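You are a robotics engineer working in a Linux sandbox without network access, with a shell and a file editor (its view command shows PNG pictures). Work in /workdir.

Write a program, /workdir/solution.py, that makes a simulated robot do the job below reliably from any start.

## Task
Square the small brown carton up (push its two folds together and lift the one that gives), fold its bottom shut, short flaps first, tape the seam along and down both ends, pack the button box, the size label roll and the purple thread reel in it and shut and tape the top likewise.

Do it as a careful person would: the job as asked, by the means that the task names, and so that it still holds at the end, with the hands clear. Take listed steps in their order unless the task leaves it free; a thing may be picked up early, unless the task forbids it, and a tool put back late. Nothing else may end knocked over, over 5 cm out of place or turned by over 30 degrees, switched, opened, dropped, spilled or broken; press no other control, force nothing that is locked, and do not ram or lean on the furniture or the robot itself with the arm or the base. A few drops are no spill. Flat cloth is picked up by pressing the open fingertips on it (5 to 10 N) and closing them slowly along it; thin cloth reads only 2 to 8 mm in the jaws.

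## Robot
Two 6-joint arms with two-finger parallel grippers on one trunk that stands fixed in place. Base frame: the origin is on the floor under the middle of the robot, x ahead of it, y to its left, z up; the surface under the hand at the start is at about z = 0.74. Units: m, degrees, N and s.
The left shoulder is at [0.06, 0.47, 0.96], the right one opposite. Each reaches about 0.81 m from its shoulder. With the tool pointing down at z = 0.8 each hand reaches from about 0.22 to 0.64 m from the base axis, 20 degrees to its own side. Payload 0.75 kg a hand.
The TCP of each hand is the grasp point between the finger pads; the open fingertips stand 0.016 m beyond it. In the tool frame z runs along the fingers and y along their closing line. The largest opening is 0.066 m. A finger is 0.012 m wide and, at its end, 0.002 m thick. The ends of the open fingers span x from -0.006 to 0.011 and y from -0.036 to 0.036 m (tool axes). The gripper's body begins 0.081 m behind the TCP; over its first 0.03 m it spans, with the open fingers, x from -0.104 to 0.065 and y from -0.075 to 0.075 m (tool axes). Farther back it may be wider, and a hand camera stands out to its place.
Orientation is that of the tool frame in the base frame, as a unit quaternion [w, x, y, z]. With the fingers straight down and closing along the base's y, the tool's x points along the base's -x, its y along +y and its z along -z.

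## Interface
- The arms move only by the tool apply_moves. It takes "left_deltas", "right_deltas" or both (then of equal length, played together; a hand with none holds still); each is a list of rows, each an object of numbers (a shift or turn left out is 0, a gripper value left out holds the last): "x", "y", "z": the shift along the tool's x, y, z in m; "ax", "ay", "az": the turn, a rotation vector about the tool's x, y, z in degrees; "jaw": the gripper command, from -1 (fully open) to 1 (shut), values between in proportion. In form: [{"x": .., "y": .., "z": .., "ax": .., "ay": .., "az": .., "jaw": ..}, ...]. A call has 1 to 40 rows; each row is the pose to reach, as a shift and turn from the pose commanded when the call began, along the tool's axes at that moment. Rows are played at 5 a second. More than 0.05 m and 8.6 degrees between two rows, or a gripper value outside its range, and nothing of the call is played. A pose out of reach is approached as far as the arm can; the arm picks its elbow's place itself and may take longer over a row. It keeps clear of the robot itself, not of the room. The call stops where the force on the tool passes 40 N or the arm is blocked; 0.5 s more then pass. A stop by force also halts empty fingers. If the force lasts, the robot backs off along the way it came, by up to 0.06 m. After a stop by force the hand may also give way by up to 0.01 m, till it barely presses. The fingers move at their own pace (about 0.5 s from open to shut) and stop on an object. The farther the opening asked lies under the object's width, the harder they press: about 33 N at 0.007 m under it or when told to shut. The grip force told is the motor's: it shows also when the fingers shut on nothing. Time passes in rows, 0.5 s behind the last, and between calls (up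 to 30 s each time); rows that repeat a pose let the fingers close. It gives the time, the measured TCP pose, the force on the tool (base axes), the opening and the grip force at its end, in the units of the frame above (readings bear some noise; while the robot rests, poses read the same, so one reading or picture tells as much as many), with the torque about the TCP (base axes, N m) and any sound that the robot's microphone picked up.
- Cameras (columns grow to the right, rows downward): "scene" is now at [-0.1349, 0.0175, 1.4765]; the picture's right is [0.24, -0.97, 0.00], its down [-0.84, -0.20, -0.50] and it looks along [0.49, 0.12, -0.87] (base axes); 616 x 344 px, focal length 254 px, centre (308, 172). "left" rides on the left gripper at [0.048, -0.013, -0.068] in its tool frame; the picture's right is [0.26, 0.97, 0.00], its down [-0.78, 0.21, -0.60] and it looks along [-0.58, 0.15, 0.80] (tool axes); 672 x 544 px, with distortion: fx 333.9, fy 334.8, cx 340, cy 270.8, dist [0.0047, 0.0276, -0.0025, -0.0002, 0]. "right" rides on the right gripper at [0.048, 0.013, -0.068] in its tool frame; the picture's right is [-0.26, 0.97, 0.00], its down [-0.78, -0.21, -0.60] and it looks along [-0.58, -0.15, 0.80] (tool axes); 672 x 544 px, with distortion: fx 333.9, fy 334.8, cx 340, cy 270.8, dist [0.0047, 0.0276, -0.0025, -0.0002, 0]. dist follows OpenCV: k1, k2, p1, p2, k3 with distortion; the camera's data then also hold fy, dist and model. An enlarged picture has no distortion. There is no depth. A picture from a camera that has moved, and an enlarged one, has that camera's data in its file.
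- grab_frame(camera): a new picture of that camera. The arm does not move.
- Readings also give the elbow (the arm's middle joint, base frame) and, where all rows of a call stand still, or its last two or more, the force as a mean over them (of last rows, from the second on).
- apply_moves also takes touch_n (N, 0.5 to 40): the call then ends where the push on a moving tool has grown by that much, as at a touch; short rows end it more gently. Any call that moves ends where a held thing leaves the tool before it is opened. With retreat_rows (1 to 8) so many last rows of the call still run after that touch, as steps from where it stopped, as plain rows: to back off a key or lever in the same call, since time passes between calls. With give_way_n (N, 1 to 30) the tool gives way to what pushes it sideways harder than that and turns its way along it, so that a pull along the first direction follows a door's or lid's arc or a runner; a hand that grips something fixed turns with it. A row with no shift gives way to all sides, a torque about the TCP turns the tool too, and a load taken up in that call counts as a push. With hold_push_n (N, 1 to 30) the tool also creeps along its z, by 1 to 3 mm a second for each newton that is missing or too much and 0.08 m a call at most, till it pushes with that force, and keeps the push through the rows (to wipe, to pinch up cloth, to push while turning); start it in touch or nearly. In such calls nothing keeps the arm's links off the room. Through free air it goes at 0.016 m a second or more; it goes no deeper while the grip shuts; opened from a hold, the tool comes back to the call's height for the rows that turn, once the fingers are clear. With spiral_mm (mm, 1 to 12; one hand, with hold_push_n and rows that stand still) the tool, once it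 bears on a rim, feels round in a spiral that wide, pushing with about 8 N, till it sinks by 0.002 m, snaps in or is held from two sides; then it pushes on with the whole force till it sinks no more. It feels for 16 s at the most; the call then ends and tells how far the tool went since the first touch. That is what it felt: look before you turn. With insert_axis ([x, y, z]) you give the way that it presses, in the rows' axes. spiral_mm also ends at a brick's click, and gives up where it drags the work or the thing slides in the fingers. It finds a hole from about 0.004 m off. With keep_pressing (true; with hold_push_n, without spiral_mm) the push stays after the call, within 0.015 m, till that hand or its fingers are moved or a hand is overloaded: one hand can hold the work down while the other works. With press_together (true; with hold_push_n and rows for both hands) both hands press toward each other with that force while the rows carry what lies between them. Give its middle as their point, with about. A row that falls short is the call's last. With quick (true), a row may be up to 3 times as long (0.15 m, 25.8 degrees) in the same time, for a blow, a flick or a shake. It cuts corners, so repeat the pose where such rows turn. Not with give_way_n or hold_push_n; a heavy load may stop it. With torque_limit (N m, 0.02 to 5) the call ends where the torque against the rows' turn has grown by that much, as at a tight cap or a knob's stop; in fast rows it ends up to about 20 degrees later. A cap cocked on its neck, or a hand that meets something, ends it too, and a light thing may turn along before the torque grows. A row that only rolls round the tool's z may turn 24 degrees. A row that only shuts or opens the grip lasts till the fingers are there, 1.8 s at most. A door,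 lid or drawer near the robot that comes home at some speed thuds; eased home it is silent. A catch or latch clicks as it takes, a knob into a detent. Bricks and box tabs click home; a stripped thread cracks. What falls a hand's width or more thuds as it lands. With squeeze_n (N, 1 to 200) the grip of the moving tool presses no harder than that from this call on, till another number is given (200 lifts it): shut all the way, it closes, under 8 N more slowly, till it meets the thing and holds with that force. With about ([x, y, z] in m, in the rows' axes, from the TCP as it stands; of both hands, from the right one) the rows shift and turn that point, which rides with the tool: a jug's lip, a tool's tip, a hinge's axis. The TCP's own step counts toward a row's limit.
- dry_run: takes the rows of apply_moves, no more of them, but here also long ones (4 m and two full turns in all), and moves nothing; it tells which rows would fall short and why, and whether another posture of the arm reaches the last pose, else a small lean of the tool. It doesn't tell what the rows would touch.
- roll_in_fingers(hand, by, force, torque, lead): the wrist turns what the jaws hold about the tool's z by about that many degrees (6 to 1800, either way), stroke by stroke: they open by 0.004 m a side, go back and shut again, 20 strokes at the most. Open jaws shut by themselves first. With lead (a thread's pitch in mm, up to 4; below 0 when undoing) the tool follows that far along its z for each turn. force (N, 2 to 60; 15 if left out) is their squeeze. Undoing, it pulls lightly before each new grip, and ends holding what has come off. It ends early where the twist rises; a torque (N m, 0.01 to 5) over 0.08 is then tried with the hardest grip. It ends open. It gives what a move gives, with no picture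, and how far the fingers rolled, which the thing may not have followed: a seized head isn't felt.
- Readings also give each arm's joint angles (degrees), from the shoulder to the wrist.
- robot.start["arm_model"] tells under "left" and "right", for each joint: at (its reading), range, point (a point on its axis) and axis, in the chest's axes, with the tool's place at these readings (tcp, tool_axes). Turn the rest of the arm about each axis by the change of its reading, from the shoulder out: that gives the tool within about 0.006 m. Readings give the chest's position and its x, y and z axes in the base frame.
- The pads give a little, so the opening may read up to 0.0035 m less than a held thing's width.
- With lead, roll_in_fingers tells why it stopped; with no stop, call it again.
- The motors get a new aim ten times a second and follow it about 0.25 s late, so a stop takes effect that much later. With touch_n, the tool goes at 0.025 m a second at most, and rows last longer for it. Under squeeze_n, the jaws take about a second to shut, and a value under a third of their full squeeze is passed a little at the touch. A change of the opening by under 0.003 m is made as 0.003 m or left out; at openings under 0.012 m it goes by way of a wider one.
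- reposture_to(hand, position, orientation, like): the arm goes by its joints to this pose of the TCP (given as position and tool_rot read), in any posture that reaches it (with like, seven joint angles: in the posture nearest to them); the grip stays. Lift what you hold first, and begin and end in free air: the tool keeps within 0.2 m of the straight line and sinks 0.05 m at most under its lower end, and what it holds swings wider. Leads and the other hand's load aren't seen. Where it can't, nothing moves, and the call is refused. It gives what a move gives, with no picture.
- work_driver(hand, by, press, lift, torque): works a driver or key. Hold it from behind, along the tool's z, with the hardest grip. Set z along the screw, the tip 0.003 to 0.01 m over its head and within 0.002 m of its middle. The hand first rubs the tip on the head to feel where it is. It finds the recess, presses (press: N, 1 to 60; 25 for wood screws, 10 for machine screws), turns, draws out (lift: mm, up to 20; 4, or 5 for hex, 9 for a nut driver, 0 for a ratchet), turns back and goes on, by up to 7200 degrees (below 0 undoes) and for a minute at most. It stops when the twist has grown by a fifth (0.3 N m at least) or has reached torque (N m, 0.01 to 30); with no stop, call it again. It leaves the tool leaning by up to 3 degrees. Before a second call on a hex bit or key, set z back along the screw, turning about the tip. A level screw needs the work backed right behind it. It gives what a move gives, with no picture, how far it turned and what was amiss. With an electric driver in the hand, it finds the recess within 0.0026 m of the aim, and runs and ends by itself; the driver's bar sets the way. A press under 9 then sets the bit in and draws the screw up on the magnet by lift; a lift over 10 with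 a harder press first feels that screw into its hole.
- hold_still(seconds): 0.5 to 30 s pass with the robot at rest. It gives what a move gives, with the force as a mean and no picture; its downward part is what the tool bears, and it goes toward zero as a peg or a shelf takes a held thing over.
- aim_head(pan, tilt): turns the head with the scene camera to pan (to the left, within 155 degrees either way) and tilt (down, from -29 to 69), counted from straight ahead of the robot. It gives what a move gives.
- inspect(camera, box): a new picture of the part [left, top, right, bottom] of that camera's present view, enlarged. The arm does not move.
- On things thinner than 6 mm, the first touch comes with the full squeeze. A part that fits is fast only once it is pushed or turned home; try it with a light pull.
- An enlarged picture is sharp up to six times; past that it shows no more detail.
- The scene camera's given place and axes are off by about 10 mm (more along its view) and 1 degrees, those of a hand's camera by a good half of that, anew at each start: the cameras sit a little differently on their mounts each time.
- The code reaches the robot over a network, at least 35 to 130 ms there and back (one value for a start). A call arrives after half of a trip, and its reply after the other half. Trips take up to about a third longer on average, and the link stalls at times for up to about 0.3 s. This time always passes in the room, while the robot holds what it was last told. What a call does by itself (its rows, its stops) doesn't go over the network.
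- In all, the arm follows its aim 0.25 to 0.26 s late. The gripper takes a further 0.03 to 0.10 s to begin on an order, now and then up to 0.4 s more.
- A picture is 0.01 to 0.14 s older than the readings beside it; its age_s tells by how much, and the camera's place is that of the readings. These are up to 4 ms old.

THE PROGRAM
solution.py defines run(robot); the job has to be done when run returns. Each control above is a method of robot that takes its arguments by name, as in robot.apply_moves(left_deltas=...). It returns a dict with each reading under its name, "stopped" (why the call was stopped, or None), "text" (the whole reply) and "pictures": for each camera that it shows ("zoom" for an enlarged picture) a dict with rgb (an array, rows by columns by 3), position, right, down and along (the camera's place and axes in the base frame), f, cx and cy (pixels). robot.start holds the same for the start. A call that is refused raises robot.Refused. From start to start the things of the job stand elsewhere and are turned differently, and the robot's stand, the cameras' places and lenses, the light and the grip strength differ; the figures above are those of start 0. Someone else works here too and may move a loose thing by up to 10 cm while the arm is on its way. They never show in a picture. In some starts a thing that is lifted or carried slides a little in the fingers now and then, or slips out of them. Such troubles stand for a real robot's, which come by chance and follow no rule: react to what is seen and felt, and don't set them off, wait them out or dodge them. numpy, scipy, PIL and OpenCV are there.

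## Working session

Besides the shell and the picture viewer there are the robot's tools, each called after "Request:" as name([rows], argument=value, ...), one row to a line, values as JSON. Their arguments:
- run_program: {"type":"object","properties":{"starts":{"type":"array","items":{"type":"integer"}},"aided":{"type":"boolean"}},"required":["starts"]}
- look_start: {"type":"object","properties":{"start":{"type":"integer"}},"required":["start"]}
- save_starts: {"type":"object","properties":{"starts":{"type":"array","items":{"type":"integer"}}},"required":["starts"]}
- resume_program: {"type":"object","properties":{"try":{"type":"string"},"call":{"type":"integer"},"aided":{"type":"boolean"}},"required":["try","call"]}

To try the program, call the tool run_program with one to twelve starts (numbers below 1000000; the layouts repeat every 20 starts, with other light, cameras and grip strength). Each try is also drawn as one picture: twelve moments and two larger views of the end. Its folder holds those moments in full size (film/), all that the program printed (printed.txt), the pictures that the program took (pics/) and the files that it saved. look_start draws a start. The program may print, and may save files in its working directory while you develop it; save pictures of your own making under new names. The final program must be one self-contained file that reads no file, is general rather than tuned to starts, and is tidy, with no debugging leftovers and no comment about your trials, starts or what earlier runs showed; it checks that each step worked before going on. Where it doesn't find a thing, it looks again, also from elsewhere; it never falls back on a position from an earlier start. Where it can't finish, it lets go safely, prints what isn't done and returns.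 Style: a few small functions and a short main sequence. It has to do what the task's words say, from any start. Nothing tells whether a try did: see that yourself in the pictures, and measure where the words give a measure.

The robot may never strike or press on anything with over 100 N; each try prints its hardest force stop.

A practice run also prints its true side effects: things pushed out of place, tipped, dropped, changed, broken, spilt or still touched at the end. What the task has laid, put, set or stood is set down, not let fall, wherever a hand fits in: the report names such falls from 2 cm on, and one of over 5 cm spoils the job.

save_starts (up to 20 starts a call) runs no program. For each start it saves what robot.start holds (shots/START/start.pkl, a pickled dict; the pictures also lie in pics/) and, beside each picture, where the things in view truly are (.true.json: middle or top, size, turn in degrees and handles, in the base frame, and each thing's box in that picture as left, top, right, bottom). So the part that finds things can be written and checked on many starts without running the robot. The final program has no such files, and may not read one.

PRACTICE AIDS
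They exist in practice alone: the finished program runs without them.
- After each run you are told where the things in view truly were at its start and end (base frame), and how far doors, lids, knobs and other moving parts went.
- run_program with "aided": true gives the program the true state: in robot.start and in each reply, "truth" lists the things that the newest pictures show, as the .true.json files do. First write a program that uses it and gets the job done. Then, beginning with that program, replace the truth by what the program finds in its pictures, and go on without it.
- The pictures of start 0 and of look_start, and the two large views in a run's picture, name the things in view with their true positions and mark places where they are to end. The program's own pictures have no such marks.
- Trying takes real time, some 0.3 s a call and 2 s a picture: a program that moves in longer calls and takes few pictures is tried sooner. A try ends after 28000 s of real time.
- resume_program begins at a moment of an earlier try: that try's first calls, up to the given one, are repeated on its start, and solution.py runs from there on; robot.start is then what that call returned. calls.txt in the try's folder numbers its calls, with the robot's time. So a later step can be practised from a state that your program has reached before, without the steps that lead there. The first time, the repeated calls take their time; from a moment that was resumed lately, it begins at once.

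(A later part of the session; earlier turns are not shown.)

```bash
cd /workdir && cat src/z_main.py && cat src/e_shut.py
```

```text
# ---------------------------------------------------------------- the job

def shutting(end):
    return [(f'fold the short {end} flaps', fold_short_flaps), (f'fold the long {end} flaps', fold_long_flaps),
            (f'tape the {end}', tape), ('leave the tape gun in its place', tidy_gun)]


STEPS = [('find the carton', survey), ('calibrate the camera', calibrate), ('find the gun and the goods', find_everything),
         ('make room', make_room), ('open the carton', open_and_stand), ('square it up', square_up), *shutting('bottom'),
         ('turn the carton over', turn_over), ('pack the goods', pack), *shutting('top')]


def let_go(rig):
    """Lowers whatever is still carried till it stands, opens the hands and takes them away."""
    for arm in (rig.right, rig.left):
        with suppress(Failed, rig.robot.Refused):
            if arm.carrying:
                arm.lower(at_height(arm.p, TABLE + 0.01))
            arm.grip(OPEN)
            rig.park(arm)


def run(robot):
    rig = Rig(robot)
    for done, (_, step) in enumerate(STEPS):
        try:
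            step(rig)
        except (Failed, robot.Refused) as trouble:
            print(f'Stopped, as {trouble}. Not done:', '; '.join(name for name, _ in STEPS[done:]))
            let_go(rig)
            return
    print('The carton is packed and taped.')


# ---------------------------------------------------------------- folding

def bending_path(hinge, inward, upright, lean, fold):
    """The hand first leans over with the pinched flap, then opens and presses it on with the outer fingertip."""
    axis = np.cross(Z, inward)
    # fold, lean, jaw and how far below the flap the hand aims
    keys = [(0, 0, 0, 0.002), (lean, lean, 0, 0.01), (lean + 4, lean, 0.008, 0.01), (lean + 17, lean - 6, 0.04, 0.009), (fold, 0, 0.04, 0.005)]
    stages = np.vstack([np.linspace(a, b, count + 1)[1:] for a, b, count in zip(keys, keys[1:], (11, 1, 4, 10))])
    return [(hinge + rot(axis, a) @ (0.043 * Z - 0.0015 * inward) - load * Z + rot(axis, b) @ inward * jaw / 2, rot(axis, b) @ upright, jaw)
            for a, b, jaw, load in stages]


def bend_flap(rig, hinge, inward, lean, fold):
    arm = rig.right
    upright = max((frame(-Z, k * inward) for k in (1, -1)), key=lambda R: arm.margin(bending_path(hinge, inward, R, 25, fold)))
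    path = max((bending_path(hinge, inward, upright, lean - less, fold) for less in (0, 3, 6, 9)), key=lambda way: min(0, arm.margin(way)))
    rig.travel({arm: (hinge + 0.1 * Z, upright, 0.045)})
    arm.move(hinge + 0.043 * Z, step=0.012)
    rig.settle(arm)
    arm.grip(SHUT)
    arm.follow(path, step=0.01, turn=6)


def crease(rig, hinge, inward):
    """Straddles the wall and its bent flap and squeezes them together; tells whether the flap stayed under the finger."""
    arm, astride = rig.right, hinge + 0.011 * inward
    arm.move(astride + 0.045 * Z, jaw=OPEN)
    rig.settle(arm)
    arm.move(astride - 0.027 * Z, step=0.008)
    arm.move(astride - 0.034 * Z, jaw=0.052, step=0.002)
    rig.settle(arm)
    arm.grip(0.03)
    creased = arm.reading('width') < 0.038
    rig.wait(30 if creased else 0.5)
    arm.grip(0.05 if creased else OPEN)
    arm.shift(0.07 * Z, step=0.004)
    return creased


def fold_short_flap(rig, side):
    """Bends a short flap in and creases it against its wall; tells whether it stays down."""
    arm, box = rig.right, see_box(rig)
    hinge, inward = box.wall(side, 0)
    hinge = hinge + 0.015 * box.axes[1]
    bend_flap(rig, hinge, inward, 58, 115)
    arm.shift(0.06 * Z, step=0.008)
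    creased = any(crease(rig, hinge - back * inward, inward) for back in (0, 0.005, 0.009))
    rig.carton = box.with_flap('short_flaps', side, 90 if creased else 60)
    rig.park(arm, clear=box.rim + FLAP + 0.03)
    return creased


def fold_short_flaps(rig):
    set_in_place(rig)
    for side in (-1, 1):
        if not any(fold_short_flap(rig, side) for _ in range(3)):
            raise Failed('a short flap would not stay folded')


def fold_long_flap(rig, arm, first):
    """Lays the shut fingers' underside on the edge of the long flap on the arm's side and leads that edge down."""
    box, load = rig.carton, 0.028 if arm is rig.left else 0.015
    hinge, inward = box.wall(0, arm.side)

    def pose(fold, below):
        R = aim(box.yaw + 33 - 90 * arm.side, np.interp(fold, [35, 85], [10, 45]))
        return hinge + FLAP * (cos(fold) * Z + sin(fold) * inward) - R @ [0.0105, 0, -0.017] - below * Z, R, SHUT

    rig.travel({arm: pose(first, -0.04 - FLAP * (1 - cos(first)))})
    arm.move(*pose(first, -0.01), step=0.01)
    rig.settle(arm)
    arm.follow([pose(first + 2, 0.004), pose(first + 8, 0.6 * load)], step=0.004)
    arm.follow([pose(fold, load) for fold in np.linspace(first + 16, 90, 12)], step=0.004)
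    rig.wait(20)
    arm.follow([pose(80, 0), pose(55, -0.01), pose(55, -0.05)], step=0.006)
    rig.carton = box.with_flap('long_flaps', arm.side, 55)
    rig.park(arm, clear=0)


def see_long_flaps(rig):
    """How far the long flaps stay folded; one that seems quite shut, as no loose flap is, stands edge on to the camera."""
    return [fold if 0 < fold < 75 else 0 for fold in see_box(rig, 'long_flaps').long_flaps]


def fold_long_flaps(rig):
    set_in_place(rig)
    for _ in range(6):
        standing = [(arm, fold) for arm, fold in zip((rig.right, rig.left), see_long_flaps(rig)) if fold < 34]
        if not standing:
            return
        fold_long_flap(rig, *standing[0])
    raise Failed('the long flaps did not stay folded')


# ---------------------------------------------------------------- taping

# the gun lies on its side: x from the handle toward the roller, z along the roller
GUN_GRIP = np.array([0.0583, 0, 0.0107]), frame(sin(40) * X - cos(40) * Z, -Y)
ROLLER = np.array([0.2345, -0.031, 0.029])
GUN_TAPE = [np.vstack([cylinder(0.0125, (0.005, 0.053), *ROLLER[:2]), cuboid((0.1717,), (0.053,), (0.005, 0.053))]),
            cylinder(0.0505, (0.005, 0.053), 0.128, 0.028)]
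GUN_HULL = np.vstack([*GUN_TAPE, cuboid((-0.06,), (-0.011, 0.011), (0.011, 0.047))])


def in_hand(points, grip):
    """Points of the gun in the tool's frame."""
    return (points - grip[0]) @ grip[1]


def gun_pose(box, grip, along, above_rim, pitch, across=0.0, skew=0.0):
    """The hand's pose that puts the gun's roller at a place on the seam's line, with the gun pitched down."""
    u, v = heading(box.yaw + skew), heading(box.yaw + skew + 90)
    nose = cos(pitch) * u - sin(pitch) * Z
    R = np.column_stack([nose, np.cross(-v, nose), -v]) @ grip[1]
    return box.point(along, across, above_rim) - R @ in_hand(ROLLER, grip), R


def gun_aloft(rig):
    """The pose by way of which the gun is carried to the carton and back."""
    y = min(rig.gun.middle[1], rig.carton.middle[1] - 0.38)
    return gun_pose(Box(np.array([0.45, y, TABLE]), SEAM_YAW), GUN_GRIP, 0, 0.05, 65)


def gun_lying(rig, gun, grip=GUN_GRIP):
    """The hand's way from above down to the lying gun, rolled a little where the wrist would be at its limit."""
    p = gun.point(*grip[0])
    ways = [[(p + up * Z, rot(Z, gun.yaw) @ rot(X, roll) @ rot(Y, -raised) @ GUN_GRIP[1]) for up, raised in ((0.075, 10), (0.045, 4), (0, 0))]
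            for roll in (0, 4, -4)]
    return max(ways, key=lambda way: min(0, rig.right.margin(way)))


def see_grip(rig):
    """Notes how the gun sits in the hand, seen against the bare table beside the carton; tells whether it is fit to work with."""
    def grip(k):
        return GUN_GRIP[0] + k[0] * X, rot(Y, k[1]) @ GUN_GRIP[1]

    def solids(k):
        return [p + in_hand(points, grip(k)) @ R.T for points in GUN_TAPE]

    arm, (p, R) = rig.right, gun_pose(rig.carton, GUN_GRIP, 0.12, 0.87 - rig.carton.rim, 85, across=-0.17)
    height = max(arm.p[2], gun_aloft(rig)[0][2])
    arm.follow([(at_height(arm.p, height),), (at_height(p, height), R), (p,)])
    view, (p, R) = rig.look(arm.where(in_hand(ROLLER, GUN_GRIP)) + 0.03 * Z, 0.25), arm.measured()
    votes = view.votes(view.card | view.masks['red'])
    fits = [climb(lambda k: view.support(solids(k), votes), [0, turn], [0.004, 1.5]) for turn in (-3, -12, 6)]
    slid, turned = max(fits, key=lambda k: view.support(solids(k), votes))
    # under load the gun turns on a little toward where it rests against the hand
    rig.grip, rig.aside = grip((slid, turned)), -0.0007 * (turned + 12)
    return abs(slid) < 0.02 and -24 < turned < 6


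def take_gun(rig):
    """Picks the gun up and sees how it sits; tells whether it is fit to work with."""
    arm, (above, near, lying) = rig.right, gun_lying(rig, rig.gun)
    rig.travel({arm: (*above, OPEN)})
    arm.move(*near, step=0.012)
    rig.settle(arm)
    if has_moved(rig, rig.gun) or not arm.move(*lying, step=0.005):
        raise Dropped('the tape gun is not where it was')
    rig.gun_home = rig.gun_home or replace(rig.gun)
    arm.take(0.016)
    arm.hull = np.vstack([HAND_HULL, in_hand(GUN_HULL, GUN_GRIP)])
    arm.follow([near, above], step=0.01)
    rig.travel({arm: gun_aloft(rig)})
    return see_grip(rig)


def put_gun_back(rig):
    see_grip(rig)
    arm, (above, near, lying) = rig.right, gun_lying(rig, rig.gun_home, rig.grip)
    arm.move(*gun_aloft(rig))
    rig.travel({arm: above})
    rig.settle(arm)
    arm.follow([near, lying], step=0.005)
    arm.grip(OPEN)
    arm.follow([near, above], step=0.015)
    rig.park(arm, clear=0)


def handle_grasps(gun):
    """Poses on the handle from above, in the frame of the gun's place on the table."""
    along, up = ((0.035, 0.014), (0.035, 0.03), (0.015, 0.01), (0.012, 0.142))[gun.posture]
    return [(np.array([along + 0.0005 * lean, 0, up]), frame(sin(lean) * X - cos(lean) * Z, flip * Y))
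            for flip, lean in product((1, -1), (0, 20, 40, -15))]


def sliding_paths(gun, home):
    """The ways to slide the gun home, or at least half way."""
    turn = wrap(home.yaw - gun.yaw)
    stages = [replace(gun, middle=gun.point(0.09) + k * (home.point(0.09) - gun.point(0.09)) - 0.09 * heading(gun.yaw + k * turn),
                      yaw=gun.yaw + k * turn) for k in np.linspace(0, 1, 13)]
    return [[(stage.point(*p), rot(Z, stage.yaw) @ R) for stage in stages[:count]] for p, R in handle_grasps(gun) for count in (13, 7)]


def righting_paths(gun):
    """The ways to tip the gun from its edge on to its plate, or from another posture on to its edge."""
    # the handle's shift, the roll about it and the nose's rise
    stages = [[((0, -0.02, 0.006), 55, 0)], [((0, 0.01, 0.05), 45, 0), ((0, 0.04, 0.062), 77, 11)],
              [((-0.04, 0, -0.036), 0, 30), ((-0.06, 0, -0.1), 0, 66)]][gun.posture - 1]
    return [[(gun.point(*p + shift), rot(Z, gun.yaw) @ rot(Y, -rise) @ rot(X, roll) @ R) for shift, roll, rise in [(0, 0, 0)] + stages]
            for p, R in handle_grasps(gun)]


def tidy_gun(rig):
    """Finds the gun; if it has fallen, slides it back to where it was first found and lays it right."""
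    arm, gun, home = rig.right, rig.gun, rig.gun_home
    for _ in range(8):
        locate(rig, gun)
        astray = home and max(norm(gun.point(0.09) - home.point(0.09)) / 0.025, abs(wrap(gun.yaw - home.yaw)) / 12) > 1 + gun.posture
        if not astray and not gun.posture:
            return
        path = max(sliding_paths(gun, home) if astray else righting_paths(gun), key=lambda way: min(5, arm.margin(way)) + len(way) / 3)
        rig.travel({arm: (path[0][0] + 0.09 * Z, path[0][1], OPEN)})
        rig.settle(arm)
        arm.lower(path[0][0])
        arm.grip(SHUT)
        if arm.reading('width') > 0.012:
            arm.follow([(p + 0.004 * Z, R) for p, R in path] + path[-1:], step=0.012, turn=4)
            gun.middle, gun.yaw = (home.middle, home.yaw) if astray else (gun.middle, gun.yaw)
        arm.grip(OPEN)
        arm.shift(-0.06 * arm.R[:, 2], step=0.012)
        rig.park(arm)
    if gun.posture:
        raise Failed('the tape gun could not be laid right')


def hold_down(rig, along, across, above, R, jaw):
    """Brings the left fingertips in from the side and presses; tells whether the top is shut under them."""
    arm, box = rig.left, rig.carton
    rig.travel({arm: (box.point(along, 0.11, 0.07), R, jaw)})
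    arm.move(box.point(along, 0.075, above))
    rig.settle(arm, within=0.003)
    arm.move(box.point(along, across, above), step=0.012)
    arm.move(box.point(along, across, -0.029), step=0.004)
    miss = arm.where() - box.point(along, across)
    return miss[2] < 0.02 and abs(miss @ box.axes[1]) < 0.016


def hold_shut(rig):
    """Presses the long flaps down with the open left hand, one finger on each."""
    for across in (-0.003, 0.004, -0.01):
        box = see_box(rig, 'long_flaps')
        if hold_down(rig, -0.05, across, 0.07, aim(box.yaw - 28, 52), OPEN):
            rig.carton = replace(box, long_flaps=(90, 90))
            return True
        let_up(rig)
    return False


def let_up(rig):
    arm = rig.left
    arm.move(at_height(arm.p, max(arm.where()[2], rig.carton.rim) + 0.022), step=0.005)
    arm.follow([(arm.p + 0.09 * rig.carton.axes[1] + up * Z,) for up in (0, 0.04)])


def roll(rig, *places, step=0.004):
    """Leads the gun's roller through places on the seam's line; gives where it ends up: along, across and above it."""
    box = replace(rig.carton, middle=rig.carton.point(0, rig.aside))
    rig.right.follow([gun_pose(box, rig.grip, *place) for place in places], step=step, turn=2.5)
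    return (rig.right.where(in_hand(ROLLER, rig.grip)) - box.point(0)) @ rot(Z, box.yaw)


def tape_far_end(rig):
    """Rolls up the far wall, harder each time, till the tape is heard to come off the roll, and over the edge."""
    for load in (0.023, 0.027, 0.031):
        square = 0.006, see_box(rig).angle - 91.5
        roll(rig, (0.135, 0.05, 90, -0.15), (0.135, 0.05, 101), (0.13, -0.055, 101, *square), step=0.015)
        rig.settle(rig.right, point=in_hand(ROLLER, rig.grip))
        rig.heard, pressed = '', 0.088
        for above in (-0.055, -0.049, -0.045, -0.03, -0.008):
            pressed = max(0.088, roll(rig, (pressed, above, 101, *square))[0]) - load
        if rig.heard.count('rip') > 1 and rig.heard.endswith('rip'):
            roll(rig, (0.084, 0.01, 97), (0.084, 0.029, 97, -0.003), (0.072, 0.029, 97, -0.003))
            return True
        roll(rig, (0.135, -0.008, 97), (0.135, 0.05, 97), (0.135, 0.05, 90, -0.17), step=0.012)
    return False


def tape_top(rig):
    """Rolls along the seam; half way, the left hand changes over from before the roller to behind it."""
    rig.heard = ''
    _, drift, height = roll(rig, (0.072, -0.002, 97, -0.006))
    across, pressed = -0.0025 - 0.45 * drift, height - 0.016
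    roll(rig, (0.068, pressed, 97, across), (-0.005, pressed, 97, across))
    let_up(rig)
    roll(rig, (-0.02, pressed, 80, across + 0.002))
    hold_down(rig, 0.05, 0.01, 0.025, aim(rig.carton.yaw - 65, 26), SHUT)
    roll(rig, (-0.1, pressed, 85, across + 0.004), (-0.115, 0.005, 85, 0.009))
    return 'snap' not in rig.heard


def tape_near_end(rig):
    """Turns the gun round the edge, rolls down the near wall, harder till the tape is heard, and pulls away till it parts."""
    slant, pressed, load = (39, 0.013), -0.078, 0.024
    lag = roll(rig, (-0.122, 0.008, 70, 0.013), (-0.132, 0.008, *slant))[0] + 0.132
    roll(rig, *[(-0.132 - max(0, lag), above, *slant) for above in (0.008, -0.018)])
    rig.heard = ''
    for above in (-0.017, -0.018, -0.021, -0.028, -0.037, -0.048):
        pressed = min(-0.08, roll(rig, (pressed, above, *slant))[0]) + load
        load = min(0.031, load + 0.003 * ('rip' not in rig.heard))
    roll(rig, (-0.135, -0.048, 45), (-0.15, 0, 60), (-0.15, 0.06, 65), step=0.008)


def tape_seam(rig, aside):
    """Holds the flaps down and lays one strip; tells whether the tape was heard to run all the way."""
    rig.aside += aside
    if not hold_shut(rig):
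        return False
    ran = tape_far_end(rig) and tape_top(rig)
    if ran:
        tape_near_end(rig)
    else:
        rig.right.shift(0.08 * Z, step=0.008)
    let_up(rig)
    rig.park(rig.left, clear=0)
    return ran


def tape_shows(rig):
    """Whether the tape is seen to lie all along the seam and down the near wall."""
    box = see_box(rig)
    view, across = rig.look(box.point(0, 0, -0.03), 0.22), (-0.01, 0.01)
    patches = [cuboid((along, along + 0.02), across, (0,)) for along in np.arange(-0.08, 0.07, 0.02)]
    patches += [cuboid((-LENGTH / 2 - BOARD,), across, (-depth, -depth - 0.012)) for depth in (0.008, 0.02)]
    return min(view.share([np.array([box.point(*corner) for corner in patch])], view.tape) for patch in patches) > 0.6


def tape(rig):
    """Tapes the seam, anew and a little to one side where the strip falls short."""
    sides = cycle((0, -0.006, 0, 0.006))
    for _ in range(8):
        tidy_gun(rig)
        bring_back(rig)
        ran = False
        with rig.attempt():
            ran = take_gun(rig) and tape_seam(rig, next(sides))
            put_gun_back(rig)
        if ran and tape_shows(rig):
            return
    raise Failed('the tape would not hold')
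```

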